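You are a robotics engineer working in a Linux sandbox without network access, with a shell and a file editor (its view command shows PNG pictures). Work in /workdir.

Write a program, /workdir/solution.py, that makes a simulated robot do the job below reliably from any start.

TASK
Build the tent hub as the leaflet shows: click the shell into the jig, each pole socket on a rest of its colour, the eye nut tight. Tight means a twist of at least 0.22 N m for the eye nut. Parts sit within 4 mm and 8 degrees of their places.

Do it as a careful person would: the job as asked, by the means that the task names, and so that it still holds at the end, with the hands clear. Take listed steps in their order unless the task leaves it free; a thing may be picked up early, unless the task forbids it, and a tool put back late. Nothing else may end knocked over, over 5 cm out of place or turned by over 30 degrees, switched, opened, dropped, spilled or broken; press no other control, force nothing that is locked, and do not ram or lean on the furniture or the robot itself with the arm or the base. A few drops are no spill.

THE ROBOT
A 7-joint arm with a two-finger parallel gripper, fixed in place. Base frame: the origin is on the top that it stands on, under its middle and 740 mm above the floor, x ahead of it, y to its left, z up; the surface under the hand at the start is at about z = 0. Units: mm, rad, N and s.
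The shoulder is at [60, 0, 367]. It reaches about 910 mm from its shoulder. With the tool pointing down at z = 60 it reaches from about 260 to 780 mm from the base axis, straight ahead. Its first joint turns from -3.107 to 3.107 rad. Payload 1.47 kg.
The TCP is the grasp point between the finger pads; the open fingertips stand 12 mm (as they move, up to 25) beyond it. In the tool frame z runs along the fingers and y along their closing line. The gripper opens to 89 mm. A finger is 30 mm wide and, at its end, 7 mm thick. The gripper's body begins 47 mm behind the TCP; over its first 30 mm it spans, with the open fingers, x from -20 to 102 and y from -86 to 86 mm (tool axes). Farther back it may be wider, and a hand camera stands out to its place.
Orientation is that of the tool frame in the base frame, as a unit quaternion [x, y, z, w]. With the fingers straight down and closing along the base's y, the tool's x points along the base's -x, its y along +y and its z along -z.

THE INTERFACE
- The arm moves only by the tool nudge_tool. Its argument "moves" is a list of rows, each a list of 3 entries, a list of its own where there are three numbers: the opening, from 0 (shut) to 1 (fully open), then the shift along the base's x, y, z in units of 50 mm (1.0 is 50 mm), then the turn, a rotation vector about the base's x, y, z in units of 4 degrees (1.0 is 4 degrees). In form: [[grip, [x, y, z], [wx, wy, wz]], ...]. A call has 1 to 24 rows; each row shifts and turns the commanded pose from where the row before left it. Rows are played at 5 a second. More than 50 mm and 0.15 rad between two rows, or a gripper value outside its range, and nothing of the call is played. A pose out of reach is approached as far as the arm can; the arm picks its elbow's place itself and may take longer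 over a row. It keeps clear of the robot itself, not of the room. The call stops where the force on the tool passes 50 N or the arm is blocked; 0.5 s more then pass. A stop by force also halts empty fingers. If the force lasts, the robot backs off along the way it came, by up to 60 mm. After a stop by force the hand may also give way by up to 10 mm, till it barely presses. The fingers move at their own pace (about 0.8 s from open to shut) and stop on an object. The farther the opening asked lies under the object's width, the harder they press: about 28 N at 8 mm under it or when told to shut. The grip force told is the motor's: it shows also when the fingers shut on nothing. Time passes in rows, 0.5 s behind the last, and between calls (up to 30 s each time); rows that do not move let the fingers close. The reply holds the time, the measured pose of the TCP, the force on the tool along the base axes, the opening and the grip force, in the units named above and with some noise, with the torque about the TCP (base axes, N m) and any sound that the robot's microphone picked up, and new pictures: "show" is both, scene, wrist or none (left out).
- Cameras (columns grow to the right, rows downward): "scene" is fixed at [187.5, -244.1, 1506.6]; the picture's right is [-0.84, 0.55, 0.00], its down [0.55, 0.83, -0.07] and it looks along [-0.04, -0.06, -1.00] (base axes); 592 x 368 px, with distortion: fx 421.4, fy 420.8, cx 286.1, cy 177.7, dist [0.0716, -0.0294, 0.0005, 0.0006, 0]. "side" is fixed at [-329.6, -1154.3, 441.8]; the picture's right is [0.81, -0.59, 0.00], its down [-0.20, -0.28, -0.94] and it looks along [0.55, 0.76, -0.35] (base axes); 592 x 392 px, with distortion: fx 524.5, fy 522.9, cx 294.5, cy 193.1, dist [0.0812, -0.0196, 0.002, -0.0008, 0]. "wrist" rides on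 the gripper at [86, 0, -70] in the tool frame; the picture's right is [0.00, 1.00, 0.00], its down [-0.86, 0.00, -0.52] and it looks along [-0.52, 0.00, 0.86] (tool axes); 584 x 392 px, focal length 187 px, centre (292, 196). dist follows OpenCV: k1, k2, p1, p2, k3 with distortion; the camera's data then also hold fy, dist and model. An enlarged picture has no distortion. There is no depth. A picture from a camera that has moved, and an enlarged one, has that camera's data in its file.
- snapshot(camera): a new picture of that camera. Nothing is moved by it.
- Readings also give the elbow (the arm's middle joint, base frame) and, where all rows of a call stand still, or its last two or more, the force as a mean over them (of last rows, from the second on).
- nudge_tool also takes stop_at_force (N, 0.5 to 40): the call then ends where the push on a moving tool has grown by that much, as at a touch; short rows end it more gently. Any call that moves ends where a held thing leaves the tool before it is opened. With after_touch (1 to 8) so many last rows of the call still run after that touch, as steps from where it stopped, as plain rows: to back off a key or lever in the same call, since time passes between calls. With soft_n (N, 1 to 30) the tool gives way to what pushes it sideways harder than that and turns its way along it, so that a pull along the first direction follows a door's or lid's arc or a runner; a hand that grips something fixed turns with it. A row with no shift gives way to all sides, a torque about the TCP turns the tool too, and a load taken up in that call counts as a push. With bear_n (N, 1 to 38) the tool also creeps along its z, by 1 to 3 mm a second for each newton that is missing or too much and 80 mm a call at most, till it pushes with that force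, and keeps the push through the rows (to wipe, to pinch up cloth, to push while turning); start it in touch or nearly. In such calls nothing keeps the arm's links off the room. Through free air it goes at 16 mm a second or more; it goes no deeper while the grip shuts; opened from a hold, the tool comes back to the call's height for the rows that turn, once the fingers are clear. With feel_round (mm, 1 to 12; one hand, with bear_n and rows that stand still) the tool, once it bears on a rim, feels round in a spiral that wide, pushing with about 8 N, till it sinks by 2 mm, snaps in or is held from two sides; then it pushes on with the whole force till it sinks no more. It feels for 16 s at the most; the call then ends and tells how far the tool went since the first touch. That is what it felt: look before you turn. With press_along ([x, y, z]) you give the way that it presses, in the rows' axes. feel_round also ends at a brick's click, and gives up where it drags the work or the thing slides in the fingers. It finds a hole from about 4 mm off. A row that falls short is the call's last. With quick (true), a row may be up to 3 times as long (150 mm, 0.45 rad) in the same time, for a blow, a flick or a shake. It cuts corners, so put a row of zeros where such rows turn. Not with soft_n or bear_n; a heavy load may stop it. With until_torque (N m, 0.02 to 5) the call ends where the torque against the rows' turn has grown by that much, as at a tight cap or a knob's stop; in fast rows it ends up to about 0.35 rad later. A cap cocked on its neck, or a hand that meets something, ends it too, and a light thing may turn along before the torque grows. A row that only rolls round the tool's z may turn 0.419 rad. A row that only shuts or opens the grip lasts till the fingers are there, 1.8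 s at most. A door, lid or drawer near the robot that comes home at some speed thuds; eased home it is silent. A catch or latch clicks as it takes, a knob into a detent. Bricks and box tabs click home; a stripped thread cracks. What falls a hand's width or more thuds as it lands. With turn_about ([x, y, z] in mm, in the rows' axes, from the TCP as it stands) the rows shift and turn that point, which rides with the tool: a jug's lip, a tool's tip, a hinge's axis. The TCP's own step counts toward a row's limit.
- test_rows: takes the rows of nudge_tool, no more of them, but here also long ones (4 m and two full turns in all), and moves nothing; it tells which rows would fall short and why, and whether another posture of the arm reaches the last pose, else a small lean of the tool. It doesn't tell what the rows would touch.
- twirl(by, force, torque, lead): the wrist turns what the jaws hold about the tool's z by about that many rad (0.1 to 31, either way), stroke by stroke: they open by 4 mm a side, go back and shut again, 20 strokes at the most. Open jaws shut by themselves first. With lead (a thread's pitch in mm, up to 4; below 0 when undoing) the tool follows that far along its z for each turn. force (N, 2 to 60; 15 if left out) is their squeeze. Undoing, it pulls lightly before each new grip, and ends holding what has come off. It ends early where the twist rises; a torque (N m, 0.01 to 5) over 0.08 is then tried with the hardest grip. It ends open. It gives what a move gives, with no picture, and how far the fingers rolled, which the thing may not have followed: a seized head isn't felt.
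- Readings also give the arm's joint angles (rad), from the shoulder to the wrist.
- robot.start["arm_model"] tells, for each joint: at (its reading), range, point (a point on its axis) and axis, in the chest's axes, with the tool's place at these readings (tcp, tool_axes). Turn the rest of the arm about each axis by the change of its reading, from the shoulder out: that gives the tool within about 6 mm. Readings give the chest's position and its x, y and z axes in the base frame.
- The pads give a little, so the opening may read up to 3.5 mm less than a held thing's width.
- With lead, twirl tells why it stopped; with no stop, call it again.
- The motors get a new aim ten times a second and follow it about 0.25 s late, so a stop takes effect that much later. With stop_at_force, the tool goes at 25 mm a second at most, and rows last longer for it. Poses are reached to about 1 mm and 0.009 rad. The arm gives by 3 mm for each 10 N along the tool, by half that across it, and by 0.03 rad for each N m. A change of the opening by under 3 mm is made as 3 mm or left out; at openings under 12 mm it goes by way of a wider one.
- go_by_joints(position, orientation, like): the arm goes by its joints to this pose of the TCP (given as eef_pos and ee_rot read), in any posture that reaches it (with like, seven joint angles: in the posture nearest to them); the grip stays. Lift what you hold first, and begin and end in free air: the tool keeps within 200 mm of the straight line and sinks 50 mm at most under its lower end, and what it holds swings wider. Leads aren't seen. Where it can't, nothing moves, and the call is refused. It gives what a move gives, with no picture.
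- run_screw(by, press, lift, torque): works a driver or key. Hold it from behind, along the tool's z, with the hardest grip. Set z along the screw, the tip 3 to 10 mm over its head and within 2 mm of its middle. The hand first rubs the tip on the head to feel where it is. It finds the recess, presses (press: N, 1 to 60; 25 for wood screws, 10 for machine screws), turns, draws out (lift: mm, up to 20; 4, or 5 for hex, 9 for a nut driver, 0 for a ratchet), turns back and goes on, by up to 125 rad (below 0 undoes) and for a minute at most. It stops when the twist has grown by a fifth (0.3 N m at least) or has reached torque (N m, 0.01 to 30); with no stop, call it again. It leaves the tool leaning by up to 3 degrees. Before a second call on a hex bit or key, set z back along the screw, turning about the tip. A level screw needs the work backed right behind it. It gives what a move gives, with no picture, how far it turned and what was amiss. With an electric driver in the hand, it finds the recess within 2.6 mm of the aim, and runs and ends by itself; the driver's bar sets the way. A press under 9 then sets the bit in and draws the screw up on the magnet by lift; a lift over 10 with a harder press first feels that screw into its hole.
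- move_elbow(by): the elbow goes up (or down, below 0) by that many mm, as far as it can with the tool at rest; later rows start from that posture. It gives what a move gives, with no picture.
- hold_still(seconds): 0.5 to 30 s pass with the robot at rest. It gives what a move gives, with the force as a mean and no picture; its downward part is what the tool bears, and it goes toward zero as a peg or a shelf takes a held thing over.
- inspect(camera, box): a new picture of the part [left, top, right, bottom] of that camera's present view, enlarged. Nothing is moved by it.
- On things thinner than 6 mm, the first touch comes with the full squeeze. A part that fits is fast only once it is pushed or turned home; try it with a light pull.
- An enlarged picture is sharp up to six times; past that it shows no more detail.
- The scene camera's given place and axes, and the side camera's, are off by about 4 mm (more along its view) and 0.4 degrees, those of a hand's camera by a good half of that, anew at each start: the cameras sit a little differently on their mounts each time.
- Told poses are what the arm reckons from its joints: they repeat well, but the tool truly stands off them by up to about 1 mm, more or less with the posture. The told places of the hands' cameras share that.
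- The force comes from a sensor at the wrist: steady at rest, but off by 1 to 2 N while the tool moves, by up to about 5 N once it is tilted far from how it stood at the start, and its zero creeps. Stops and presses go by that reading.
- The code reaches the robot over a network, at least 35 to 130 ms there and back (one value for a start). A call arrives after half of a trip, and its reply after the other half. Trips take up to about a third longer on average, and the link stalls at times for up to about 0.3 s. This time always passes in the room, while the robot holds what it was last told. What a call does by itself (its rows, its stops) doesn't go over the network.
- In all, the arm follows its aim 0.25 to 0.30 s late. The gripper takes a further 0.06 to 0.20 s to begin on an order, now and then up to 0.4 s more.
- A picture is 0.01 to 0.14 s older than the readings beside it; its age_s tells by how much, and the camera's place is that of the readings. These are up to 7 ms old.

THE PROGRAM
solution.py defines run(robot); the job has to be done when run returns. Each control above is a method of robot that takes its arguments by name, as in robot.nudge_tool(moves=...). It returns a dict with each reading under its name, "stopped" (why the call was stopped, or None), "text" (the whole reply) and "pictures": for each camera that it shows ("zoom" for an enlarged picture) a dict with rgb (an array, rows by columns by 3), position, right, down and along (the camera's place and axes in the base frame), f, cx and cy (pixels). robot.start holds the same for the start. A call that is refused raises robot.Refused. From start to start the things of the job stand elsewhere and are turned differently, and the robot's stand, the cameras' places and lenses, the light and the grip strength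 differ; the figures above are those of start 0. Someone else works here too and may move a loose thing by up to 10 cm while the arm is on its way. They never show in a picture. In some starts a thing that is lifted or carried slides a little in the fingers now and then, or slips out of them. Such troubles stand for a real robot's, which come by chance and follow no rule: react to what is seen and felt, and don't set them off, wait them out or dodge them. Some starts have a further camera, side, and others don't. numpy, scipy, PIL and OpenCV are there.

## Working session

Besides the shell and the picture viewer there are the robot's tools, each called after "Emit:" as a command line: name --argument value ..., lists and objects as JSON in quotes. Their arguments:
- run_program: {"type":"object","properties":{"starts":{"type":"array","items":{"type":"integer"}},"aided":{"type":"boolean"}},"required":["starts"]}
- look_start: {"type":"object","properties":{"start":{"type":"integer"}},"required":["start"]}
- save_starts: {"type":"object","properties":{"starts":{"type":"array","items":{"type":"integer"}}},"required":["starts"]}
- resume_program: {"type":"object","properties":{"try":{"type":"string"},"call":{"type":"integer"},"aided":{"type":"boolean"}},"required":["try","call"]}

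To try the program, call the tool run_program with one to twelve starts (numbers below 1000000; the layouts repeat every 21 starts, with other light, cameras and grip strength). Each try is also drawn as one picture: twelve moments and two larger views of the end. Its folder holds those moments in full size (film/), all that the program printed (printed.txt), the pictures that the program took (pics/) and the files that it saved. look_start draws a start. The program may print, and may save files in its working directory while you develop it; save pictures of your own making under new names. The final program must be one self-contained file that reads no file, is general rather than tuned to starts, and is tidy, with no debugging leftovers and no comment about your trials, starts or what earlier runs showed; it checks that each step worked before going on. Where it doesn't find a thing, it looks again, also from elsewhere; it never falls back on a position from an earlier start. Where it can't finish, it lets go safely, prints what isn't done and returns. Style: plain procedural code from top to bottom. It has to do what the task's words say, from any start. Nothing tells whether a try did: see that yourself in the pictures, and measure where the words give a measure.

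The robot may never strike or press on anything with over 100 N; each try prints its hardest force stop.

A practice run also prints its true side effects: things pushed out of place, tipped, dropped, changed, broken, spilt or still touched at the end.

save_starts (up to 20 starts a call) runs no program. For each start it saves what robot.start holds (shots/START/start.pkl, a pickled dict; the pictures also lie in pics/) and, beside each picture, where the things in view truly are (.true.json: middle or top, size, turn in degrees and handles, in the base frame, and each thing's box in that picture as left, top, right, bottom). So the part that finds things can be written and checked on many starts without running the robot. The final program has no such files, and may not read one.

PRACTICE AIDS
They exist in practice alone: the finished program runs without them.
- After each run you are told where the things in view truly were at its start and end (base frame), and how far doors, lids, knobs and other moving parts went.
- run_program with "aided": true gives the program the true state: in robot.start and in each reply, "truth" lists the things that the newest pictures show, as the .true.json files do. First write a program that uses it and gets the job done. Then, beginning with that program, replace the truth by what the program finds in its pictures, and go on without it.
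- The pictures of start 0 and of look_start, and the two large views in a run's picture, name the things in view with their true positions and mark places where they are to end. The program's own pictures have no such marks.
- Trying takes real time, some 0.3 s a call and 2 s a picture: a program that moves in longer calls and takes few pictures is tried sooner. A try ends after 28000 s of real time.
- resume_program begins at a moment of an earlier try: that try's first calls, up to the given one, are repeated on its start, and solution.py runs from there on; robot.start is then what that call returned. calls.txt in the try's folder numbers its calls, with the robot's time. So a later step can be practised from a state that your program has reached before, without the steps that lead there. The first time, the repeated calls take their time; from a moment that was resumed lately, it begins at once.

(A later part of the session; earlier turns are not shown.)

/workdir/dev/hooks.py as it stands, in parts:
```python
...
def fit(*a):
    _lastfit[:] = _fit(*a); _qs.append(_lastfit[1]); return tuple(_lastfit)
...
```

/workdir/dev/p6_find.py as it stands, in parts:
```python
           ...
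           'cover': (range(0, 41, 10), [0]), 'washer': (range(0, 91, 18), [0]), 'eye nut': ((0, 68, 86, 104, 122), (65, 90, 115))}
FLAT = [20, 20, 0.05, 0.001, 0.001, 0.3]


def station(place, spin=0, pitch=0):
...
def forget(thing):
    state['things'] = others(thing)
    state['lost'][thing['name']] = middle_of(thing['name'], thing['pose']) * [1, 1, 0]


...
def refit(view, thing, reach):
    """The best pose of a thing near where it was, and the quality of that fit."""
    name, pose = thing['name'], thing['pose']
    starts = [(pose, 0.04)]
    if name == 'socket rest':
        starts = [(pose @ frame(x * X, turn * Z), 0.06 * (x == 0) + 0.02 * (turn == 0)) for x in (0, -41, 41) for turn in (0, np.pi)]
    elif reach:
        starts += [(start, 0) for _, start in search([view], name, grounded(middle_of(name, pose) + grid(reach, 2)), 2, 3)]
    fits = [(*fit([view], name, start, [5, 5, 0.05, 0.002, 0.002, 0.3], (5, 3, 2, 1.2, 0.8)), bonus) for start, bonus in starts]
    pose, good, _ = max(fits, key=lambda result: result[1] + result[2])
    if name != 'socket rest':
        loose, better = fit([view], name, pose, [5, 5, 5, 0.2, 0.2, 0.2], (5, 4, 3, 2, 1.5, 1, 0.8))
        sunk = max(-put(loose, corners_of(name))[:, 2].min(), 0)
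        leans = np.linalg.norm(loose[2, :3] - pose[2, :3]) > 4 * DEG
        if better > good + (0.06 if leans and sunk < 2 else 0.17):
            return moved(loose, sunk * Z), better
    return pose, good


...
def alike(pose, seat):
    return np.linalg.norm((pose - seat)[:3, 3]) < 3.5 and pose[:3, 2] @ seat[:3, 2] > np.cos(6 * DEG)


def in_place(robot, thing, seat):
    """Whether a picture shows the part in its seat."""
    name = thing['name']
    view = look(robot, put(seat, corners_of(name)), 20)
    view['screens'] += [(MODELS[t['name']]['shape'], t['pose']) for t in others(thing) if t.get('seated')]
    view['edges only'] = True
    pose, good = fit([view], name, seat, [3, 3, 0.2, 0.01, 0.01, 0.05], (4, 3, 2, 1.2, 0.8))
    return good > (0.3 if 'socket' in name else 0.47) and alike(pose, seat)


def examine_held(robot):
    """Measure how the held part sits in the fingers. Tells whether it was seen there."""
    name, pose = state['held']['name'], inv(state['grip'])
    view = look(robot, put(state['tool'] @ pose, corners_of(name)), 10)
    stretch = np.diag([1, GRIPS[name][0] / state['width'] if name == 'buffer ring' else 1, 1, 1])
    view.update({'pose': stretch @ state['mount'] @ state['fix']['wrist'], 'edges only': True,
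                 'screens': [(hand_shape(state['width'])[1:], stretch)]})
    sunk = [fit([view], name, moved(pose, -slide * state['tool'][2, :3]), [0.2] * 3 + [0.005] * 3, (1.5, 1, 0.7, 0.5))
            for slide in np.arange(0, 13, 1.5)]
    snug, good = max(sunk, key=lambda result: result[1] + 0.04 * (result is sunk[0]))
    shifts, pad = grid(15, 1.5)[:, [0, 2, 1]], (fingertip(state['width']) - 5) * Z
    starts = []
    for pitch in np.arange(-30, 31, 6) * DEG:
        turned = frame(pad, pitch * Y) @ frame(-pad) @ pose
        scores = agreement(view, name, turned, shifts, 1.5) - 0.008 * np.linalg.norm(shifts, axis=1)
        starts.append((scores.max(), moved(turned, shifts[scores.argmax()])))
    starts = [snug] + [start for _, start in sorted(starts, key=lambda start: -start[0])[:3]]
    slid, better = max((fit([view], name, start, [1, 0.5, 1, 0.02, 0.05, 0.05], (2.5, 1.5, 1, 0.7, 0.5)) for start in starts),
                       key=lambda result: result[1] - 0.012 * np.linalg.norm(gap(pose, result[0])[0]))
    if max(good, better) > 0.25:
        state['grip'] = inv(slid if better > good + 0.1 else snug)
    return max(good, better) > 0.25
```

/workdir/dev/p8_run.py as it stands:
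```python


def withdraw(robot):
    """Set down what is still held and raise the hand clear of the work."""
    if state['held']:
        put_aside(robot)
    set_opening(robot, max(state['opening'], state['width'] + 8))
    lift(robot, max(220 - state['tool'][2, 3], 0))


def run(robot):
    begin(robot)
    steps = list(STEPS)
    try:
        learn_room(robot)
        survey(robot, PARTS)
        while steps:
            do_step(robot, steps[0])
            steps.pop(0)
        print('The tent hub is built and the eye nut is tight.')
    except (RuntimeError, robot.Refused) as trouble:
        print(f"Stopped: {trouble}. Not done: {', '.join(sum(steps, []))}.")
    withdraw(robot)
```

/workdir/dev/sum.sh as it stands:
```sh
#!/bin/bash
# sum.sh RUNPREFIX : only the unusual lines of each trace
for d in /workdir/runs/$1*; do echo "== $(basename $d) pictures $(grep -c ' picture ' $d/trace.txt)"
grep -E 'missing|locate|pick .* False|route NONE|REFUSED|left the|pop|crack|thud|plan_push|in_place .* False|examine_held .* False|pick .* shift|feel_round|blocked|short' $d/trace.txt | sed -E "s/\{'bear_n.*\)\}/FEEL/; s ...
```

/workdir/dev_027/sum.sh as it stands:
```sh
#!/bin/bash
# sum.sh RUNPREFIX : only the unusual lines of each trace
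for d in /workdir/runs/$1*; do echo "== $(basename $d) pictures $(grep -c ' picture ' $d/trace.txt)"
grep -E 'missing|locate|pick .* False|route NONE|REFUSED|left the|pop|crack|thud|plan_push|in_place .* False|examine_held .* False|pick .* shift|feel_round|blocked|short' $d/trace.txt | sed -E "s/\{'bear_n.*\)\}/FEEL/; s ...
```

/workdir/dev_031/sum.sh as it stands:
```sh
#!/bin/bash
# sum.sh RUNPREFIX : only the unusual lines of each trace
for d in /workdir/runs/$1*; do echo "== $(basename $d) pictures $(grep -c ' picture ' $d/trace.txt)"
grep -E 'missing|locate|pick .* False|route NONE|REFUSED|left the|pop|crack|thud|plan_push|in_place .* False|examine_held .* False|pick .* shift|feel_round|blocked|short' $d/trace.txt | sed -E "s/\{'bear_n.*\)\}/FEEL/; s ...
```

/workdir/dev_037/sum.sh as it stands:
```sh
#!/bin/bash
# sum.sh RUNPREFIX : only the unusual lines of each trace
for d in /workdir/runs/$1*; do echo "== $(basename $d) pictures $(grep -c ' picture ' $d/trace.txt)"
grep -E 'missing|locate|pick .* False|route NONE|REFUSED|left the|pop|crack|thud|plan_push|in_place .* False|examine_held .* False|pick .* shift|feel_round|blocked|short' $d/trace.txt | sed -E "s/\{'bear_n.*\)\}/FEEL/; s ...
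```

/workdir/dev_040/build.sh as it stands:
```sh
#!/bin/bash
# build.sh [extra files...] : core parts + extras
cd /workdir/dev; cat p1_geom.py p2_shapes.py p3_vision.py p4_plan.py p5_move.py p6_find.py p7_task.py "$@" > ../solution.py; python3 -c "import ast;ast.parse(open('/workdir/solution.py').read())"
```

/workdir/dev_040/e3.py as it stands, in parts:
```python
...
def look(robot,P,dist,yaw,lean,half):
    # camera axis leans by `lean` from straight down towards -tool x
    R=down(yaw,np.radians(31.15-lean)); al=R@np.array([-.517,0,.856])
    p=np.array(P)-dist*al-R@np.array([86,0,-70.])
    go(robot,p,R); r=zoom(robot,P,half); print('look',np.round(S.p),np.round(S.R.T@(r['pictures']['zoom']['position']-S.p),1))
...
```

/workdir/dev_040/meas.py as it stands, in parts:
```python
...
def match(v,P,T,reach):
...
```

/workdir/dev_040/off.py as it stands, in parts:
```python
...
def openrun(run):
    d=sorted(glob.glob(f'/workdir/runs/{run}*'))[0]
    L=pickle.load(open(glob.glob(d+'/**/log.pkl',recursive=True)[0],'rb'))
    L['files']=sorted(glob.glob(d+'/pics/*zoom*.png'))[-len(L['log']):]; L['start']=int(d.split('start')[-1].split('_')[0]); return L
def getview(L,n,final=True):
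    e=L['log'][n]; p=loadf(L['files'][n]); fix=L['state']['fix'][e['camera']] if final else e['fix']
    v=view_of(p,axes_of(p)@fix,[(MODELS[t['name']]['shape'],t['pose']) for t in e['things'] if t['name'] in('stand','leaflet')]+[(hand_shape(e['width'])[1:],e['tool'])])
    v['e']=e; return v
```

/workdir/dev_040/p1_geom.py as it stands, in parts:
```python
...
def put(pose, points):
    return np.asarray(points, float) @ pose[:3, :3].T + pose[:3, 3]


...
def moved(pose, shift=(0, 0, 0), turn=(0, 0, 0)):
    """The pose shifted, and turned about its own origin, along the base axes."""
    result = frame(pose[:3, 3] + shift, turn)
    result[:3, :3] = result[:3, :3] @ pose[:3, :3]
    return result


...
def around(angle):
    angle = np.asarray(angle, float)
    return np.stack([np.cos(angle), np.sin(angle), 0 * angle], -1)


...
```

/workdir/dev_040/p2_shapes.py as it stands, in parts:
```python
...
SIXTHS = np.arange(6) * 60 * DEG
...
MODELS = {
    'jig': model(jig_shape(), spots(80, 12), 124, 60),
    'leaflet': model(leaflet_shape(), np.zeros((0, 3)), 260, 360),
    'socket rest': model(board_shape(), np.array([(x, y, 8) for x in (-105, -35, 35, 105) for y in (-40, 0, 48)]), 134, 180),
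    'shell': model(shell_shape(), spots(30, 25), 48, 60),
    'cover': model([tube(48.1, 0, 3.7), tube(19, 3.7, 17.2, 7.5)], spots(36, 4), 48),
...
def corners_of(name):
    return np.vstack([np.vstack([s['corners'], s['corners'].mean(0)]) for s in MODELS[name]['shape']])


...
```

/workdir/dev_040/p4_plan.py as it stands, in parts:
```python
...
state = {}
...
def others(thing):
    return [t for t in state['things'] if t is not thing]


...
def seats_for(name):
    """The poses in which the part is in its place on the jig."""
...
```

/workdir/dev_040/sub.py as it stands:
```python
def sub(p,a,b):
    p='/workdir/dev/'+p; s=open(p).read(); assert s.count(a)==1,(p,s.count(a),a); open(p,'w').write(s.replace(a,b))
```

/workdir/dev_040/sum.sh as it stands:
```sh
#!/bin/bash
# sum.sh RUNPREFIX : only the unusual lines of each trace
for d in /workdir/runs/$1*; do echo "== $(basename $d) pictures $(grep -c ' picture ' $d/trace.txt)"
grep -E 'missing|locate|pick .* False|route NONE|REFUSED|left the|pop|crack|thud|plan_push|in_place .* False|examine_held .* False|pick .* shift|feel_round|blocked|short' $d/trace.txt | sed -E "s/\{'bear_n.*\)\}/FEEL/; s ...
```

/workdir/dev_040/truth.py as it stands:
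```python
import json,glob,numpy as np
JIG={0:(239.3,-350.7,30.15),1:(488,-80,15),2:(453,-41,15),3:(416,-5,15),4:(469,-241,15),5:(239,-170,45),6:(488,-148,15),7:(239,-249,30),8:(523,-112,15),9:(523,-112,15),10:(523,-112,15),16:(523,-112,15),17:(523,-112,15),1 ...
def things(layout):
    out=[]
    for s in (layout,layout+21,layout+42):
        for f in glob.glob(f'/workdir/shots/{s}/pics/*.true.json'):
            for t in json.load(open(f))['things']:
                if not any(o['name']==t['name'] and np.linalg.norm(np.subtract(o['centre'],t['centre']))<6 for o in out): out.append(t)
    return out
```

```bash
cd /workdir/dev; cat > t_inplace.py <<'E'
import sys,re,os; sys.path.insert(0,'/workdir/dev')
from off import *
from multiprocessing import Pool
def job(d):
    run=os.path.basename(d); out=[]
    try: L=openrun(run)
    except Exception as ex: return []
    state.clear(); state.update(L['state'])
    n=None
    for l in open(d+'/trace.txt'):
        m=re.match(r'\d+ picture (\d+)',l)
        if m: n=int(m[1])
        m=re.match(r'  > in_place (washer|cover|buffer ring)',l)
        if m:
            name=m[1]; v=getview(L,n); seat=seats_for(name)[0]
            v['screens']+=[(MODELS[t['name']]['shape'],t['pose']) for t in v['e']['things'] if t['seated'] and t['name']!=name]
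            v['edges only']=True
            pose,good=fit([v],name,seat,[3,3,.2,.01,.01,.05],(4,3,2,1.2,.8))
            t0=time.process_time()
            c=[fit([v],name,moved(seat,10*Z,0.45*way),[5,5,5,.2,.2,.2],(5,4,3,2,1.5,1,.8)) for way in around(SIXTHS)]
            p2,q2=max(c,key=lambda r:r[1])
            out.append((name,run,n,round(good,2),round(q2,2),alike(p2,seat),round(time.process_time()-t0,1)))
    return out
ds=sorted(glob.glob('/workdir/runs/03[6789]_*')+glob.glob('/workdir/runs/04[06]_*'))
with Pool(6) as p: R=sum(p.map(job,ds),[])
for name in ('buffer ring','cover','washer'):
    r=[x for x in R if x[0]==name]; print(name,len(r))
    for x in sorted(r,key=lambda x:x[3]-x[4])[:8]: print('  ',x)
E
OMP_NUM_THREADS=1 python3 t_inplace.py; nproc
```

```text
buffer ring 36
   ('buffer ring', '037_start38', 36, np.float64(0.74), np.float64(0.76), np.False_, 0.1)
   ('buffer ring', '037_start39', 22, np.float64(0.77), np.float64(0.79), np.True_, 0.1)
   ('buffer ring', '038_start61', 37, np.float64(0.77), np.float64(0.79), np.True_, 0.1)
   ('buffer ring', '040_start55', 20, np.float64(0.76), np.float64(0.78), np.True_, 0.1)
   ('buffer ring', '037_start26', 29, np.float64(0.73), np.float64(0.74), np.True_, 0.1)
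   ('buffer ring', '037_start40', 37, np.float64(0.74), np.float64(0.75), np.True_, 0.1)
   ('buffer ring', '038_start42', 23, np.float64(0.76), np.float64(0.77), np.True_, 0.1)
   ('buffer ring', '038_start44', 23, np.float64(0.75), np.float64(0.76), np.True_, 0.1)
cover 33
   ('cover', '037_start37', 48, np.float64(0.63), np.float64(0.67), np.True_, 0.3)
   ('cover', '040_start58', 48, np.float64(0.61), np.float64(0.65), np.True_, 0.3)
   ('cover', '038_start44', 50, np.float64(0.62), np.float64(0.65), np.True_, 0.3)
   ('cover', '038_start59', 48, np.float64(0.6), np.float64(0.63), np.True_, 0.3)
   ('cover', '040_start65', 50, np.float64(0.64), np.float64(0.67), np.True_, 0.3)
   ('cover', '039_start50', 53, np.float64(0.6), np.float64(0.62), np.True_, 0.3)
   ('cover', '040_start69', 54, np.float64(0.63), np.float64(0.65), np.True_, 0.3)
   ('cover', '037_start38', 63, np.float64(0.63), np.float64(0.64), np.True_, 0.3)
washer 39
   ('washer', '046_start68', 2, np.float64(0.2), np.float64(0.67), np.False_, 0.2)
   ('washer', '040_start68', 57, np.float64(0.36), np.float64(0.69), np.False_, 0.2)
   ('washer', '046_start68', 1, np.float64(0.46), np.float64(0.74), np.False_, 0.2)
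   ('washer', '046_start68', 0, np.float64(0.43), np.float64(0.7), np.False_, 0.2)
   ('washer', '046_start68', 3, np.float64(0.46), np.float64(0.71), np.False_, 0.2)
   ('washer', '037_start37', 52, np.float64(0.68), np.float64(0.81), np.False_, 0.2)
   ('washer', '039_start43', 59, np.float64(0.71), np.float64(0.82), np.False_, 0.2)
   ('washer', '039_start48', 52, np.float64(0.68), np.float64(0.79), np.False_, 0.2)
2
```

```bash
cd /workdir/dev; sed -e "s/name=m\[1\]; v=/name={'cover':'washer','buffer ring':'cover','washer':'washer'}[m[1]]; v=/" -e "s/(washer|cover|buffer ring)/(cover|buffer ring)/" -e "s/key=lambda x:x\[3\]-x\[4\]/key=lambda x:-x[3]/" -e "s/and t\['name'\]!=name\]/and t['name']!=name]+[(MODELS[m[1]]['shape'],seats_for(m[1])[0])]/" t_inplace.py > t_inplace2.py; OMP_NUM_THREADS=1 python3 t_inplace2.py; ls -d ../runs/*_start8*; grep -h 'refit' ../runs/*_start8/trace.txt | cut -c1-50 | sort | uniq | head -40
```

```text
buffer ring 0
cover 36
   ('cover', '038_start59', 21, np.float64(0.4), np.float64(0.61), np.False_, 0.2)
   ('cover', '039_start50', 21, np.float64(0.38), np.float64(0.45), np.False_, 0.2)
   ('cover', '037_start38', 36, np.float64(0.37), np.float64(0.55), np.False_, 0.2)
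   ('cover', '037_start51', 21, np.float64(0.36), np.float64(0.41), np.False_, 0.2)
   ('cover', '038_start42', 23, np.float64(0.36), np.float64(0.34), np.False_, 0.3)
   ('cover', '040_start63', 23, np.float64(0.35), np.float64(0.36), np.False_, 0.2)
   ('cover', '037_start26', 29, np.float64(0.34), np.float64(0.35), np.False_, 0.2)
   ('cover', '040_start64', 33, np.float64(0.34), np.float64(0.38), np.False_, 0.2)
washer 33
   ('washer', '039_start50', 53, np.float64(0.33), np.float64(0.67), np.False_, 0.1)
   ('washer', '039_start48', 49, np.float64(0.32), np.float64(0.68), np.False_, 0.2)
   ('washer', '040_start69', 54, np.float64(0.32), np.float64(0.67), np.False_, 0.2)
   ('washer', '040_start58', 48, np.float64(0.29), np.float64(0.61), np.False_, 0.2)
   ('washer', '038_start59', 48, np.float64(0.28), np.float64(0.59), np.False_, 0.2)
   ('washer', '038_start61', 66, np.float64(0.26), np.float64(0.22), np.False_, 0.2)
   ('washer', '037_start36', 67, np.float64(0.25), np.float64(0.24), np.False_, 0.2)
   ('washer', '037_start26', 74, np.float64(0.23), np.float64(0.25), np.False_, 0.2)
../runs/004_start8
../runs/010_start8grep: ../runs/*_start8/trace.txt: No such file or directory
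```

```bash
cd /workdir/dev; python3 - <<'E'
from sub import sub
s=open('p6_find.py').read()
a=s.index('def in_place'); b=s.index('def examine_held')
s=s[:a]+'''def in_place(robot, thing, seat):
    """Whether a picture shows the part in its seat, and not missing or cocked on the post."""
    name, least = thing['name'], 0.3
    view = look(robot, put(seat, corners_of(name)), 20)
    view['screens'] += [(MODELS[t['name']]['shape'], t['pose']) for t in others(thing) if t.get('seated')]
    view['edges only'] = True
    if 'socket' not in name:
        cocked = max(fit([view], name, moved(seat, 10 * Z, 0.45 * way), *LOOSE)[1] for way in around(SIXTHS))
        least = max(0.45, cocked - 0.2)
    pose, good = fit([view], name, seat, [3, 3, 0.2, 0.01, 0.01, 0.05], (4, 3, 2, 1.2, 0.8))
    return good > least and alike(pose, seat)


'''+s[b:]
s=s.replace("fit([view], name, pose, [5, 5, 5, 0.2, 0.2, 0.2], (5, 4, 3, 2, 1.5, 1, 0.8))","fit([view], name, pose, *LOOSE)")
s=s.replace("FLAT = [20, 20, 0.05, 0.001, 0.001, 0.3]\n","FLAT = [20, 20, 0.05, 0.001, 0.001, 0.3]\nLOOSE = [5, 5, 5, 0.2, 0.2, 0.2], (5, 4, 3, 2, 1.5, 1, 0.8)\n")
open('p6_find.py','w').write(s)
E
./build.sh p8_run.py hooks.py; mkdir -p ../dev_046; cp p*.py ../dev_046/
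```

```text
(no output)
```

Emit:
run_program --starts '[8,73,74,75,76,77,78,79,80,81,82,83]'

```text
start 8: the program ran to its end; ended at 1133 s after 557 calls; force stops 0; side effects: none; picture: runs/047_start8/film.png
truly, at the start (base frame, mm): buffer ring middle [688.0, -466.0, 9.0], turned -32.0 degrees; blue pole socket middle [418.0, 137.0, 9.0], turned -90.0 degrees; blue pole socket middle [346.0, -169.0, 9.0], turned 160.0 degrees; blue pole socket middle [301.0, 96.0, 17.0], turned 45.0 degrees; blue pole socket middle [525.0, 71.0, 9.0], turned -22.0 degrees; red pole socket middle [273.0, 125.0, 17.0], turned 45.0 degrees; red pole socket middle [360.0, 236.0, 9.0], turned -3.0 degrees; hub cover middle [849.0, -247.0, 9.0], turned -80.0 degrees; thick washer middle [453.0, -424.0, 4.0], turned 56.0 degrees; hub shell middle [691.0, -197.0, 33.0], turned 58.0 degrees; eye nut middle [668.0, -338.0, 9.0], turned -116.0 degrees; socket rest middle [318.0, 85.0, 9.0], turned -45.0 degrees; leaflet middle [706.0, 121.0, 133.0], turned -40.0 degrees
truly, at the end (base frame, mm): buffer ring middle [523.0, -113.0, 26.0], turned 2.0 degrees; blue pole socket middle [540.0, -47.0, 26.0], turned 75.0 degrees; blue pole socket middle [474.0, -65.0, 26.0], turned 135.0 degrees; blue pole socket middle [590.0, -94.0, 26.0], turned 15.0 degrees; blue pole socket middle [572.0, -163.0, 26.0], turned -45.0 degrees; red pole socket middle [455.0, -131.0, 26.0], turned -165.0 degrees; red pole socket middle [505.0, -180.0, 26.0], turned -105.0 degrees; hub cover middle [524.0, -113.0, 45.0], turned -79.0 degrees; thick washer middle [523.0, -113.0, 58.0], turned 86.0 degrees; hub shell middle [523.0, -113.0, 38.0], turned 75.0 degrees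; eye nut middle [453.0, -424.0, 26.0], turned -84.0 degrees
Stopped: the eye nut was not found. Not done: eye nut.

start 73: the program ran to its end; ended at 851 s after 465 calls; force stops 0; side effects: none; picture: runs/047_start73/film.png
truly, at the start (base frame, mm): buffer ring middle [558.0, -279.0, 9.0], turned -129.0 degrees; blue pole socket middle [166.0, 114.0, 17.0], turned 60.0 degrees; blue pole socket middle [484.0, 82.0, 9.0], turned -102.0 degrees; blue pole socket middle [235.0, 73.0, 17.0], turned 60.0 degrees; blue pole socket middle [395.0, 170.0, 9.0], turned 121.0 degrees; red pole socket middle [200.0, 94.0, 17.0], turned 60.0 degrees; red pole socket middle [348.0, -228.0, 9.0], turned 27.0 degrees; hub cover middle [708.0, -389.0, 9.0], turned 164.0 degrees; thick washer middle [424.0, -291.0, 4.0], turned 148.0 degrees; hub shell middle [730.0, -162.0, 33.0], turned -50.0 degrees; eye nut middle [840.0, -194.0, 9.0], turned -129.0 degrees; leaflet middle [689.0, 132.0, 133.0], turned -42.0 degrees; socket rest middle [254.0, 67.0, 9.0], turned -30.0 degrees
truly, at the end (base frame, mm): buffer ring middle [523.0, -113.0, 26.0], turned -99.0 degrees; blue pole socket middle [475.0, -65.0, 26.0], turned 135.0 degrees; blue pole socket middle [572.0, -162.0, 26.0], turned -45.0 degrees; blue pole socket middle [590.0, -96.0, 26.0], turned 15.0 degrees; blue pole socket middle [542.0, -47.0, 26.0], turned 75.0 degrees; red pole socket middle [455.0, -131.0, 26.0], turned -165.0 degrees; red pole socket middle [506.0, -180.0, 26.0], turned -105.0 degrees; hub cover middle [523.0, -113.0, 45.0], turned 175.0 degrees; thick washer middle [524.0, -114.0, 58.0], turned 179.0 degrees; hub shell middle [523.0, -113.0, 38.0], turned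 -45.0 degrees; eye nut middle [523.0, -113.0, 88.0], turned -61.0 degrees; leaflet middle [689.0, 132.0, 133.0], turned -42.0 degrees; socket rest middle [254.0, 67.0, 9.0], turned -30.0 degrees
The tent hub is built and the eye nut is tight.

start 74: the program ran to its end; ended at 765 s after 408 calls; force stops 0; side effects: none; picture: runs/047_start74/film.png
truly, at the start (base frame, mm): buffer ring middle [766.0, -94.0, 9.0], turned -110.0 degrees; blue pole socket middle [314.0, 301.0, 9.0], turned -60.0 degrees; blue pole socket middle [279.0, -161.0, 9.0], turned -127.0 degrees; blue pole socket middle [283.0, -18.0, 9.0], turned -111.0 degrees; blue pole socket middle [259.0, 139.0, 17.0], turned 45.0 degrees; red pole socket middle [108.0, 318.0, 9.0], turned -159.0 degrees; red pole socket middle [524.0, 131.0, 9.0], turned -22.0 degrees; hub cover middle [432.0, -377.0, 9.0], turned 47.0 degrees; thick washer middle [539.0, -280.0, 4.0], turned 170.0 degrees; hub shell middle [662.0, -216.0, 33.0], turned -76.0 degrees; eye nut middle [373.0, -230.0, 9.0], turned 64.0 degrees
truly, at the end (base frame, mm): buffer ring middle [453.0, -43.0, 26.0], turned -95.0 degrees; blue pole socket middle [404.0, 6.0, 26.0], turned 135.0 degrees; blue pole socket middle [501.0, -91.0, 26.0], turned -45.0 degrees; blue pole socket middle [470.0, 24.0, 26.0], turned 75.0 degrees; blue pole socket middle [520.0, -25.0, 26.0], turned 15.0 degrees; red pole socket middle [385.0, -61.0, 26.0], turned -165.0 degrees; red pole socket middle [435.0, -110.0, 26.0], turned -105.0 degrees; hub cover middle [453.0, -43.0, 45.0], turned 92.0 degrees; thick washer middle [453.0, -43.0, 58.0], turned -160.0 degrees; hub shell middle [453.0, -42.0, 38.0], turned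 -45.0 degrees; eye nut middle [453.0, -42.0, 88.0], turned -62.0 degrees; leaflet middle [684.0, 186.0, 133.0], turned -46.0 degrees; socket rest middle [247.0, 156.0, 9.0], turned -45.0 degrees
The tent hub is built and the eye nut is tight.

start 75: the program ran to its end; ended at 820 s after 435 calls; force stops 0; side effects: none; picture: runs/047_start75/film.png
truly, at the start (base frame, mm): buffer ring middle [806.0, -368.0, 9.0], turned 27.0 degrees; blue pole socket middle [209.0, 321.0, 9.0], turned -127.0 degrees; blue pole socket middle [289.0, -258.0, 9.0], turned -5.0 degrees; blue pole socket middle [237.0, -15.0, 17.0], turned -81.0 degrees; blue pole socket middle [303.0, -110.0, 9.0], turned 92.0 degrees; red pole socket middle [413.0, 122.0, 9.0], turned 150.0 degrees; red pole socket middle [301.0, 224.0, 9.0], turned 152.0 degrees; hub cover middle [462.0, -339.0, 9.0], turned 98.0 degrees; thick washer middle [724.0, -310.0, 4.0], turned 60.0 degrees; hub shell middle [640.0, -267.0, 33.0], turned 43.0 degrees; eye nut middle [510.0, -449.0, 9.0], turned -143.0 degrees; socket rest middle [225.0, 79.0, 9.0], turned -53.0 degrees; leaflet middle [702.0, 67.0, 133.0], turned -38.0 degrees
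truly, at the end (base frame, mm): buffer ring middle [452.0, -113.0, 26.0], turned 42.0 degrees; blue pole socket middle [404.0, -65.0, 26.0], turned 135.0 degrees; blue pole socket middle [521.0, -95.0, 26.0], turned 15.0 degrees; blue pole socket middle [501.0, -161.0, 26.0], turned -45.0 degrees; blue pole socket middle [471.0, -46.0, 26.0], turned 75.0 degrees; red pole socket middle [435.0, -180.0, 26.0], turned -105.0 degrees; red pole socket middle [386.0, -132.0, 26.0], turned -165.0 degrees; hub cover middle [453.0, -113.0, 45.0], turned 114.0 degrees; thick washer middle [453.0, -113.0, 58.0], turned 74.0 degrees; hub shell middle [453.0, -113.0, 38.0], turned 75.0 degrees; eye nut middle [453.0, -113.0, 88.0], turned -62.0 degrees; leaflet middle [702.0, 67.0, 133.0], turned -38.0 degrees; socket rest middle [225.0, 79.0, 9.0], turned -53.0 degrees
The tent hub is built and the eye nut is tight.

start 76: the program ran to its end; ended at 773 s after 431 calls; force stops 0; side effects: none; picture: runs/047_start76/film.png
truly, at the start (base frame, mm): buffer ring middle [780.0, 203.0, 9.0], turned 167.0 degrees; blue pole socket middle [-21.0, 344.0, 9.0], turned 34.0 degrees; blue pole socket middle [108.0, 421.0, 9.0], turned -10.0 degrees; blue pole socket middle [403.0, 92.0, 9.0], turned 139.0 degrees; blue pole socket middle [220.0, 250.0, 17.0], turned -174.0 degrees; red pole socket middle [258.0, 305.0, 17.0], turned 7.0 degrees; red pole socket middle [429.0, 127.0, 9.0], turned -3.0 degrees; hub cover middle [741.0, 311.0, 9.0], turned -46.0 degrees; thick washer middle [603.0, 395.0, 4.0], turned 39.0 degrees; hub shell middle [662.0, 148.0, 33.0], turned 60.0 degrees; eye nut middle [578.0, 375.0, 10.0], turned -149.0 degrees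; socket rest middle [172.0, 294.0, 9.0], turned -4.0 degrees; leaflet middle [487.0, 567.0, 133.0], turned 10.0 degrees
truly, at the end (base frame, mm): buffer ring middle [450.0, 290.0, 26.0], turned -163.0 degrees; blue pole socket middle [519.0, 290.0, 26.0], turned 0.0 degrees; blue pole socket middle [415.0, 350.0, 26.0], turned 120.0 degrees; blue pole socket middle [380.0, 290.0, 26.0], turned 180.0 degrees; blue pole socket middle [484.0, 351.0, 26.0], turned 60.0 degrees; red pole socket middle [416.0, 230.0, 26.0], turned -120.0 degrees; red pole socket middle [485.0, 230.0, 26.0], turned -60.0 degrees; hub cover middle [450.0, 290.0, 45.0], turned -31.0 degrees; thick washer middle [450.0, 290.0, 58.0], turned 39.0 degrees; hub shell middle [450.0, 290.0, 38.0], turned 60.0 degrees; eye nut middle [450.0, 290.0, 88.0], turned -18.0 degrees; leaflet middle [487.0, 567.0, 133.0], turned 10.0 degrees; socket rest middle [172.0, 294.0, 9.0], turned -4.0 degrees
The tent hub is built and the eye nut is tight.

start 77: the program ran to its end; ended at 409 s after 257 calls; force stops 0; side effects: hub pole4 on the floor; picture: runs/047_start77/film.png
truly, at the start (base frame, mm): buffer ring middle [724.0, -282.0, 9.0], turned -167.0 degrees; blue pole socket middle [103.0, 261.0, 13.0], turned -56.0 degrees; blue pole socket middle [367.0, 130.0, 9.0], turned 60.0 degrees; blue pole socket middle [325.0, 231.0, 9.0], turned 106.0 degrees; blue pole socket middle [289.0, 357.0, 9.0], turned 118.0 degrees; red pole socket middle [246.0, -51.0, 9.0], turned 55.0 degrees; red pole socket middle [213.0, 72.0, 17.0], turned 40.0 degrees; hub cover middle [565.0, -374.0, 9.0], turned -142.0 degrees; thick washer middle [630.0, -234.0, 4.0], turned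 -97.0 degrees; hub shell middle [366.0, -267.0, 33.0], turned -106.0 degrees; eye nut middle [853.0, -186.0, 9.0], turned -155.0 degrees; leaflet middle [681.0, 60.0, 133.0], turned -38.0 degrees; socket rest middle [178.0, 121.0, 9.0], turned -50.0 degrees
truly, at the end (base frame, mm): buffer ring middle [452.0, -42.0, 26.0], turned -147.0 degrees; blue pole socket middle [103.0, 261.0, 13.0], turned -56.0 degrees; blue pole socket middle [367.0, 130.0, 9.0], turned 60.0 degrees; blue pole socket middle [325.0, 231.0, 9.0], turned 106.0 degrees; blue pole socket middle [289.0, 357.0, 9.0], turned 118.0 degrees; red pole socket middle [-671.0, -412.0, -731.0], turned 0.0 degrees; red pole socket middle [435.0, -108.0, 26.0], turned -105.0 degrees; hub cover middle [565.0, -374.0, 9.0], turned -142.0 degrees; thick washer middle [630.0, -234.0, 4.0], turned -97.0 degrees; hub shell middle [453.0, -42.0, 38.0], turned -45.0 degrees; eye nut middle [853.0, -186.0, 9.0], turned -155.0 degrees; leaflet middle [681.0, 60.0, 133.0], turned -38.0 degrees
Stopped: the red socket was not found. Not done: red socket, blue socket, cover, washer, eye nut.

start 78: the program ran to its end; ended at 1061 s after 527 calls; force stops 0; side effects: none; picture: runs/047_start78/film.png
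truly, at the start (base frame, mm): buffer ring middle [465.0, -538.0, 9.0], turned 19.0 degrees; blue pole socket middle [440.0, -47.0, 9.0], turned 59.0 degrees; blue pole socket middle [385.0, -143.0, 9.0], turned -25.0 degrees; blue pole socket middle [467.0, 93.0, 9.0], turned 102.0 degrees; blue pole socket middle [252.0, 25.0, 17.0], turned 26.0 degrees; red pole socket middle [422.0, 233.0, 9.0], turned 12.0 degrees; red pole socket middle [81.0, -222.0, 9.0], turned -78.0 degrees; hub cover middle [99.0, -630.0, 9.0], turned -147.0 degrees; thick washer middle [396.0, -499.0, 4.0], turned 134.0 degrees; hub shell middle [393.0, -405.0, 33.0], turned -94.0 degrees; eye nut middle [413.0, -702.0, 9.0], turned -103.0 degrees
truly, at the end (base frame, mm): buffer ring middle [290.0, -250.0, 26.0], turned 1.0 degrees; blue pole socket middle [349.0, -286.0, 26.0], turned -29.0 degrees; blue pole socket middle [291.0, -182.0, 26.0], turned 91.0 degrees; blue pole socket middle [350.0, -217.0, 26.0], turned 31.0 degrees; blue pole socket middle [289.0, -319.0, 26.0], turned -89.0 degrees; red pole socket middle [229.0, -284.0, 26.0], turned -148.0 degrees; red pole socket middle [231.0, -215.0, 26.0], turned 152.0 degrees; hub cover middle [290.0, -251.0, 45.0], turned -104.0 degrees; thick washer middle [290.0, -250.0, 58.0], turned 146.0 degrees; hub shell middle [290.0, -250.0, 38.0], turned -93.0 degrees; eye nut middle [290.0, -250.0, 88.0], turned -124.0 degrees; leaflet middle [609.0, -177.0, 133.0], turned -91.0 degrees; socket rest middle [247.0, 45.0, 9.0], turned -64.0 degrees
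The tent hub is built and the eye nut is tight.

start 79: the program ran to its end; ended at 769 s after 414 calls; force stops 0; side effects: none; picture: runs/047_start79/film.png
truly, at the start (base frame, mm): buffer ring middle [626.0, -297.0, 9.0], turned -95.0 degrees; blue pole socket middle [261.0, -71.0, 9.0], turned 115.0 degrees; blue pole socket middle [386.0, 11.0, 17.0], turned 45.0 degrees; blue pole socket middle [482.0, 90.0, 9.0], turned -117.0 degrees; blue pole socket middle [330.0, 68.0, 17.0], turned 45.0 degrees; red pole socket middle [336.0, -226.0, 9.0], turned -107.0 degrees; red pole socket middle [409.0, 170.0, 9.0], turned -127.0 degrees; hub cover middle [798.0, -218.0, 9.0], turned 37.0 degrees; thick washer middle [754.0, -413.0, 4.0], turned 44.0 degrees; hub shell middle [433.0, -321.0, 33.0], turned -69.0 degrees; eye nut middle [657.0, -367.0, 9.0], turned 146.0 degrees
truly, at the end (base frame, mm): buffer ring middle [524.0, -113.0, 26.0], turned -79.0 degrees; blue pole socket middle [572.0, -163.0, 26.0], turned -45.0 degrees; blue pole socket middle [542.0, -46.0, 26.0], turned 75.0 degrees; blue pole socket middle [475.0, -64.0, 26.0], turned 135.0 degrees; blue pole socket middle [590.0, -95.0, 26.0], turned 15.0 degrees; red pole socket middle [505.0, -179.0, 26.0], turned -105.0 degrees; red pole socket middle [456.0, -131.0, 26.0], turned -165.0 degrees; hub cover middle [524.0, -113.0, 45.0], turned 34.0 degrees; thick washer middle [524.0, -113.0, 58.0], turned 46.0 degrees; hub shell middle [523.0, -113.0, 38.0], turned -45.0 degrees; eye nut middle [523.0, -113.0, 88.0], turned -64.0 degrees; leaflet middle [710.0, 123.0, 133.0], turned -50.0 degrees; socket rest middle [318.0, 85.0, 9.0], turned -45.0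 degrees
The tent hub is built and the eye nut is tight.

start 80: the program ran to its end; ended at 903 s after 490 calls; force stops 0; side effects: none; picture: runs/047_start80/film.png
truly, at the start (base frame, mm): buffer ring middle [773.0, -347.0, 9.0], turned -124.0 degrees; blue pole socket middle [185.0, 254.0, 9.0], turned 75.0 degrees; blue pole socket middle [380.0, 17.0, 17.0], turned 64.0 degrees; blue pole socket middle [482.0, 95.0, 9.0], turned 10.0 degrees; blue pole socket middle [379.0, -89.0, 9.0], turned 59.0 degrees; red pole socket middle [236.0, 87.0, 17.0], turned 64.0 degrees; red pole socket middle [303.0, 17.0, 17.0], turned -89.0 degrees; hub cover middle [824.0, -237.0, 9.0], turned 19.0 degrees; thick washer middle [389.0, -333.0, 4.0], turned 31.0 degrees; hub shell middle [678.0, -284.0, 33.0], turned 46.0 degrees; eye nut middle [387.0, -234.0, 9.0], turned 153.0 degrees
truly, at the end (base frame, mm): buffer ring middle [523.0, -113.0, 26.0], turned -110.0 degrees; blue pole socket middle [453.0, -43.0, 26.0], turned -45.0 degrees; blue pole socket middle [591.0, -95.0, 26.0], turned 15.0 degrees; blue pole socket middle [573.0, -162.0, 26.0], turned -45.0 degrees; blue pole socket middle [541.0, -46.0, 26.0], turned 76.0 degrees; red pole socket middle [457.0, -132.0, 26.0], turned -165.0 degrees; red pole socket middle [506.0, -180.0, 26.0], turned -105.0 degrees; hub cover middle [524.0, -113.0, 45.0], turned 19.0 degrees; thick washer middle [523.0, -112.0, 58.0], turned 57.0 degrees; hub shell middle [523.0, -113.0, 38.0], turned 75.0 degrees; eye nut middle [523.0, -113.0, 88.0], turned -62.0 degrees; leaflet middle [705.0, 124.0, 133.0], turned -43.0 degrees; socket rest middle [292.0, 64.0, 9.0], turned -26.0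 degrees
The tent hub is built and the eye nut is tight.

start 81: the program ran to its end; ended at 857 s after 453 calls; force stops 0; side effects: none; picture: runs/047_start81/film.png
truly, at the start (base frame, mm): buffer ring middle [381.0, 453.0, 9.0], turned -174.0 degrees; blue pole socket middle [167.0, 244.0, 9.0], turned -74.0 degrees; blue pole socket middle [207.0, 56.0, 9.0], turned -25.0 degrees; blue pole socket middle [160.0, 402.0, 9.0], turned -127.0 degrees; blue pole socket middle [41.0, 427.0, 9.0], turned 143.0 degrees; red pole socket middle [-46.0, 278.0, 17.0], turned 88.0 degrees; red pole socket middle [74.0, 275.0, 17.0], turned 88.0 degrees; hub cover middle [716.0, 363.0, 9.0], turned 84.0 degrees; thick washer middle [553.0, 245.0, 4.0], turned -54.0 degrees; hub shell middle [518.0, 402.0, 33.0], turned -130.0 degrees; eye nut middle [680.0, 221.0, 9.0], turned -83.0 degrees
truly, at the end (base frame, mm): buffer ring middle [300.0, 290.0, 26.0], turned 172.0 degrees; blue pole socket middle [370.0, 289.0, 26.0], turned 0.0 degrees; blue pole socket middle [334.0, 349.0, 26.0], turned 60.0 degrees; blue pole socket middle [230.0, 290.0, 26.0], turned -180.0 degrees; blue pole socket middle [266.0, 349.0, 26.0], turned 120.0 degrees; red pole socket middle [266.0, 230.0, 26.0], turned -120.0 degrees; red pole socket middle [335.0, 230.0, 26.0], turned -60.0 degrees; hub cover middle [301.0, 290.0, 45.0], turned 114.0 degrees; thick washer middle [301.0, 290.0, 58.0], turned -26.0 degrees; hub shell middle [300.0, 290.0, 38.0], turned -120.0 degrees; eye nut middle [300.0, 290.0, 88.0], turned -2.0 degrees; leaflet middle [289.0, 595.0, 133.0], turned 1.0 degrees; socket rest middle [14.0, 281.0, 9.0], turned -2.0 degrees
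The tent hub is built and the eye nut is tight.

start 82: the program ran to its end; ended at 861 s after 441 calls; force stops 0; side effects: none; picture: runs/047_start82/film.png
truly, at the start (base frame, mm): buffer ring middle [279.0, -208.0, 9.0], turned -148.0 degrees; blue pole socket middle [181.0, -7.0, 9.0], turned 132.0 degrees; blue pole socket middle [373.0, 137.0, 9.0], turned -37.0 degrees; blue pole socket middle [302.0, 318.0, 9.0], turned -3.0 degrees; blue pole socket middle [261.0, 235.0, 9.0], turned 114.0 degrees; red pole socket middle [186.0, -71.0, 9.0], turned -80.0 degrees; red pole socket middle [524.0, 20.0, 9.0], turned 100.0 degrees; hub cover middle [632.0, -341.0, 9.0], turned 179.0 degrees; thick washer middle [369.0, -253.0, 4.0], turned -2.0 degrees; hub shell middle [525.0, -197.0, 33.0], turned 105.0 degrees; eye nut middle [384.0, -351.0, 9.0], turned -9.0 degrees
truly, at the end (base frame, mm): buffer ring middle [382.0, -43.0, 26.0], turned -88.0 degrees; blue pole socket middle [333.0, 6.0, 26.0], turned 135.0 degrees; blue pole socket middle [449.0, -24.0, 26.0], turned 15.0 degrees; blue pole socket middle [431.0, -91.0, 26.0], turned -45.0 degrees; blue pole socket middle [399.0, 24.0, 26.0], turned 75.0 degrees; red pole socket middle [314.0, -61.0, 26.0], turned -165.0 degrees; red pole socket middle [364.0, -110.0, 26.0], turned -105.0 degrees; hub cover middle [382.0, -42.0, 45.0], turned -150.0 degrees; thick washer middle [382.0, -42.0, 58.0], turned 27.0 degrees; hub shell middle [382.0, -42.0, 38.0], turned 135.0 degrees; eye nut middle [382.0, -42.0, 88.0], turned 119.0 degrees; leaflet middle [636.0, 124.0, 133.0], turned -46.0 degrees; socket rest middle [177.0, 156.0, 9.0], turned -45.0 degrees
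The tent hub is built and the eye nut is tight.

start 83: the program ran to its end; ended at 771 s after 403 calls; force stops 0; side effects: none; picture: runs/047_start83/film.png
truly, at the start (base frame, mm): buffer ring middle [561.0, 79.0, 9.0], turned -100.0 degrees; blue pole socket middle [100.0, 381.0, 9.0], turned -155.0 degrees; blue pole socket middle [238.0, 415.0, 9.0], turned -21.0 degrees; blue pole socket middle [399.0, 111.0, 9.0], turned -27.0 degrees; blue pole socket middle [155.0, 245.0, 17.0], turned 88.0 degrees; red pole socket middle [75.0, 249.0, 17.0], turned 88.0 degrees; red pole socket middle [250.0, 252.0, 17.0], turned 159.0 degrees; hub cover middle [784.0, 366.0, 9.0], turned -68.0 degrees; thick washer middle [510.0, 450.0, 4.0], turned -68.0 degrees; hub shell middle [630.0, 302.0, 33.0], turned 16.0 degrees; eye nut middle [692.0, 76.0, 9.0], turned -76.0 degrees
truly, at the end (base frame, mm): buffer ring middle [450.0, 290.0, 26.0], turned -99.0 degrees; blue pole socket middle [381.0, 289.0, 26.0], turned 180.0 degrees; blue pole socket middle [519.0, 290.0, 26.0], turned 0.0 degrees; blue pole socket middle [485.0, 349.0, 26.0], turned 60.0 degrees; blue pole socket middle [415.0, 349.0, 26.0], turned 120.0 degrees; red pole socket middle [485.0, 230.0, 26.0], turned -60.0 degrees; red pole socket middle [415.0, 230.0, 26.0], turned -120.0 degrees; hub cover middle [451.0, 290.0, 45.0], turned -69.0 degrees; thick washer middle [451.0, 290.0, 58.0], turned -80.0 degrees; hub shell middle [450.0, 290.0, 38.0], turned 0.0 degrees; eye nut middle [450.0, 290.0, 88.0], turned 162.0 degrees; leaflet middle [538.0, 604.0, 133.0], turned -3.0 degrees; socket rest middle [135.0, 250.0, 9.0], turned -2.0 degrees
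The tent hub is built and the eye nut is tight.
```

```bash
cd /workdir; N=14 W=140 dev/sum.sh 047 | grep -v 'survey missing \[\]' | head -130; for d in runs/047*; do echo $(basename $d) $(grep -oE "heard: [a-z ,]+" $d/trace.txt | cut -c8- | tr '\n' '|'); done
```

```text
== 047_start73 pictures 67
  > route NONE
110 go_by   t200 [407.7 -40.1  98.1] F [0.0, 0.8, 0.0] T -0.02 w 0.0 22.7 [-1.35  0.34  1.08  2.74  0.48  0.17  1.16] DROP
  > locate red socket mark 0.09 [365.6  -1.5   9.7] tilt 88.7 yaw -120.1
  > plan_pick red socket seat cost inf False op None
  > plan_pick red socket shift cost 8.9 [346.4 -42.3  32.4] tilt 10.0 yaw 59.7 op 29.8
  > plan_pick red socket shift cost 7.4 [346.7 -41.9  32.4] tilt 10.0 yaw 59.5 op 29.8
  > pick red socket shift True
  > plan_pick blue socket shift cost 10.5 [186.4 144.   41.3] tilt 35.3 yaw 62.9 op 29.8
  > plan_pick blue socket shift cost 9.4 [187.6 146.5  40.9] tilt 42.2 yaw 64.0 op 29.8
  > pick blue socket shift True
447 nudge 2  t834 [ 522.6 -112.2  107.8] F [0.0, 0.2, 0.5] T 0.01 w 13.2 0.0  stopped in row 2: DROP
== 047_start74 pictures 61
229 nudge 2 FEEL t400 [452.9 -42.1  83.1] F [0.0, 0.4, 0.4] T 0.0 w 29.6 27.3  stopped in row 2: it sank and bears again, or is held from t 
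== 047_start75 pictures 66
  > route NONE
85 nudge 2 FEEL t213 [ 447.  -110.4   52.3] F [0.1, 0.6, 0.7] T -0.08 w 35.3 8.4  stopped in row 2: it sank and bears again, or is held from
414 nudge 2  t801 [ 452.4 -112.7  108.1] F [0.2, 0.0, 0.0] T 0.0 w 13.2 0.0  stopped in row 2: DROP
== 047_start76 pictures 60
  > plan_pick eye nut stand cost inf False op None
  > plan_pick eye nut shift cost 8.4 [575.  378.9  32. ] tilt 4.2 yaw -59.1 op 45.3
  > plan_pick eye nut shift cost 6.1 [576.5 379.4  26.8] tilt 4.0 yaw -55.8 op 45.3
  > pick eye nut shift True
== 047_start77 pictures 134
117 go_by   t214 [343.4 -59.8  91.2] F [-0.2, -0.2, -0.1] T 0.0 w 0.0 22.9 [-0.42  0.05  0.19  2.88 -0.29  0.22  0.52] DROP
118 nudge 1  t215 [343.2 -59.7  91.1] F [-0.1, -0.1, 0.0] T 0.0 w 0.0 23.4   mean force: [-0.15, -0.16, -0.02] | heard: thud, thud
119 go_by   t218 [372.7 -68.5 220.7] F [-0.2, -0.3, -0.1] T -0.02 w 0.0 22.8 [-0.24 -0.26  0.03  2.62  0.    0.9  -1.75]  heard: thud
  > locate red socket mark -0.33 [359.6 -95.7  46.4] tilt 51.8 yaw 108.8
  > survey missing ['red socket'] (29.1s)
  > locate red socket mark -0.32 [338.3 -40.7   9. ] tilt 89.6 yaw -68.7
  > survey missing ['red socket'] (29.4s)
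  > locate red socket mark -0.32 [351.6 -70.   21.8] tilt 84.5 yaw 109.7
  > survey missing ['red socket'] (29.5s)
== 047_start78 pictures 86
199 go_by_joints REFUSED it found no way there; nothing moved
289 go_by   t534 [ 259.8 -369.   138.1] F [2.8, 1.8, -1.0] T 0.01 w 0.0 22.9 [-1.07  0.19 -0.    2.43 -0.02  0.52 -1.  ] DROP
  > locate eye nut mark -0.07 [ 247.7 -383.    16.6] tilt 82.1 yaw 151.1 (15.1s)
  > plan_pick eye nut stand cost inf False op None
  > plan_pick eye nut shift cost inf False op None
  > plan_push eye nut ('[ 215.4 -369.4   38.7] tilt 36.0 yaw -55.8', array([ 177., -393.,   39.]))
  > pick eye nut stand False
  > locate eye nut mark -0.10 [ 241.9 -392.3   13.2] tilt 85.3 yaw 133.7 (13.3s)
  > plan_pick eye nut stand cost inf False op None
  > plan_pick eye nut shift cost inf False op None
  > plan_push eye nut ('[ 220.6 -367.1   37.4] tilt 36.0 yaw -35.4', array([ 191., -401.,   37.]))
  > plan_pick eye nut stand cost inf False op None
  > pick eye nut stand False
== 047_start79 pictures 60
231 nudge 2 FEEL t401 [ 520.6 -113.1   85.9] F [-0.3, 0.5, 0.5] T -0.05 w 29.4 28.1  stopped in row 2: it sank and bears again, or is held f
== 047_start8 pictures 254
  > pick buffer ring seat False
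  > locate buffer ring mark -0.16 [ 649.9 -505.7    0.5] tilt 1.5 yaw 0.0
  > plan_pick red socket seat cost inf False op None
  > plan_pick red socket shift cost inf False op None
  > plan_pick red socket shift cost 4.3 [280.5 131.9  35.3] tilt 0.0 yaw 45.1 op 29.8
  > plan_pick blue socket seat cost inf False op None
  > plan_pick blue socket shift cost inf False op None
  > plan_pick blue socket shift cost 4.0 [308.8 103.5  35.3] tilt 0.0 yaw 45.2 op 29.8
  > pick eye nut stand False
  > locate eye nut mark -0.25 [ 691.2 -349.8   16.1] tilt 76.2 yaw 152.7 (16.4s)
  > pick eye nut stand False
== 047_start80 pictures 83
  > pick washer seat False
  > locate washer mark 0.07 [ 335.1 -296.9    1.1] tilt 4.3 yaw -0.2
  > plan_pick eye nut shift cost 3.1 [ 388.3 -228.4   25.8] tilt 0.0 yaw 64.1 op 50.8
  > plan_pick eye nut shift cost 1.6 [ 389.  -228.8   25.8] tilt 0.0 yaw 63.8 op 50.8
  > pick eye nut shift True
287 go_by   t475 [ 395.1 -313.4   75.3] F [-0.1, -0.3, 0.4] T -0.01 w 0.0 13.0 [-0.74  0.46 -0.01  2.28  0.01  0.4  -0.38] DROP
  > locate eye nut mark -0.03 [ 372.5 -296.    15.2] tilt 77.6 yaw 155.1 (12.8s)
329 nudge 1  t562 [ 389.2 -334.2   81.1] F [0.7, 0.8, -0.6] T -0.01 w 0.0 22.5  stopped in row 1: DROP
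  > locate eye nut mark -0.03 [ 389.8 -347.6    0.1] tilt 0.4 yaw 99.2 (14.4s)
472 nudge 2  t886 [ 523.  -112.4  108.6] F [0.5, 0.8, 0.5] T -0.01 w 12.5 0.1  stopped in row 2: DROP
== 047_start81 pictures 71
  > plan_pick blue socket seat cost inf False op None
  > plan_pick blue socket shift cost inf False op None
  > plan_push blue socket ('[159.2 306.7  38.7] tilt 0.0 yaw 7.6', array([167., 248.,  39.]))
  > plan_pick blue socket seat cost inf False op None
  > plan_pick blue socket shift cost 18.0 [190.9 157.   33.9] tilt 43.0 yaw -83.2 op 24.3
  > plan_pick blue socket shift cost 14.1 [193.  161.6  34.5] tilt 43.0 yaw -80.7 op 29.8
  > pick blue socket shift True
258 nudge 4  t471 [553.6 244.3  61.8] F [-0.3, -1.2, -0.1] T -0.01 w 0.0 17.2  stopped in row 4: DROP
  > locate washer mark 0.12 [555.4 242.8   1.2] tilt 4.7 yaw 0.1
439 nudge 2  t843 [297.3 289.4 107. ] F [-0.7, -1.2, -1.4] T -0.02 w 13.5 0.5  stopped in row 2: DROP
== 047_start82 pictures 67
  > plan_pick red socket shift cost 9.5 [ 195.1 -118.7   31.4] tilt 42.0 yaw -79.7 op 29.8
  > plan_pick red socket shift cost 7.4 [ 193.7 -111.3   31.3] tilt 42.0 yaw -79.7 op 29.8
  > pick red socket shift True
424 nudge 2  t842 [382.3 -42.7 106.8] F [0.0, -1.3, -0.3] T 0.01 w 12.9 0.1  stopped in row 2: DROP
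== 047_start83 pictures 59
389 nudge 2  t756 [449.5 289.9 108.1] F [0.1, -0.5, -0.3] T 0.0 w 12.9 0.0  stopped in row 2: DROP
047_start73 snap|
047_start74 snap|
047_start75 snap|
047_start76 snap|
047_start77 snap|thud, thud|thud|
047_start78 snap|pop|snap|
047_start79 snap|
047_start8 snap|
047_start80 snap|
047_start81 snap|
047_start82 snap|
047_start83 snap|
```

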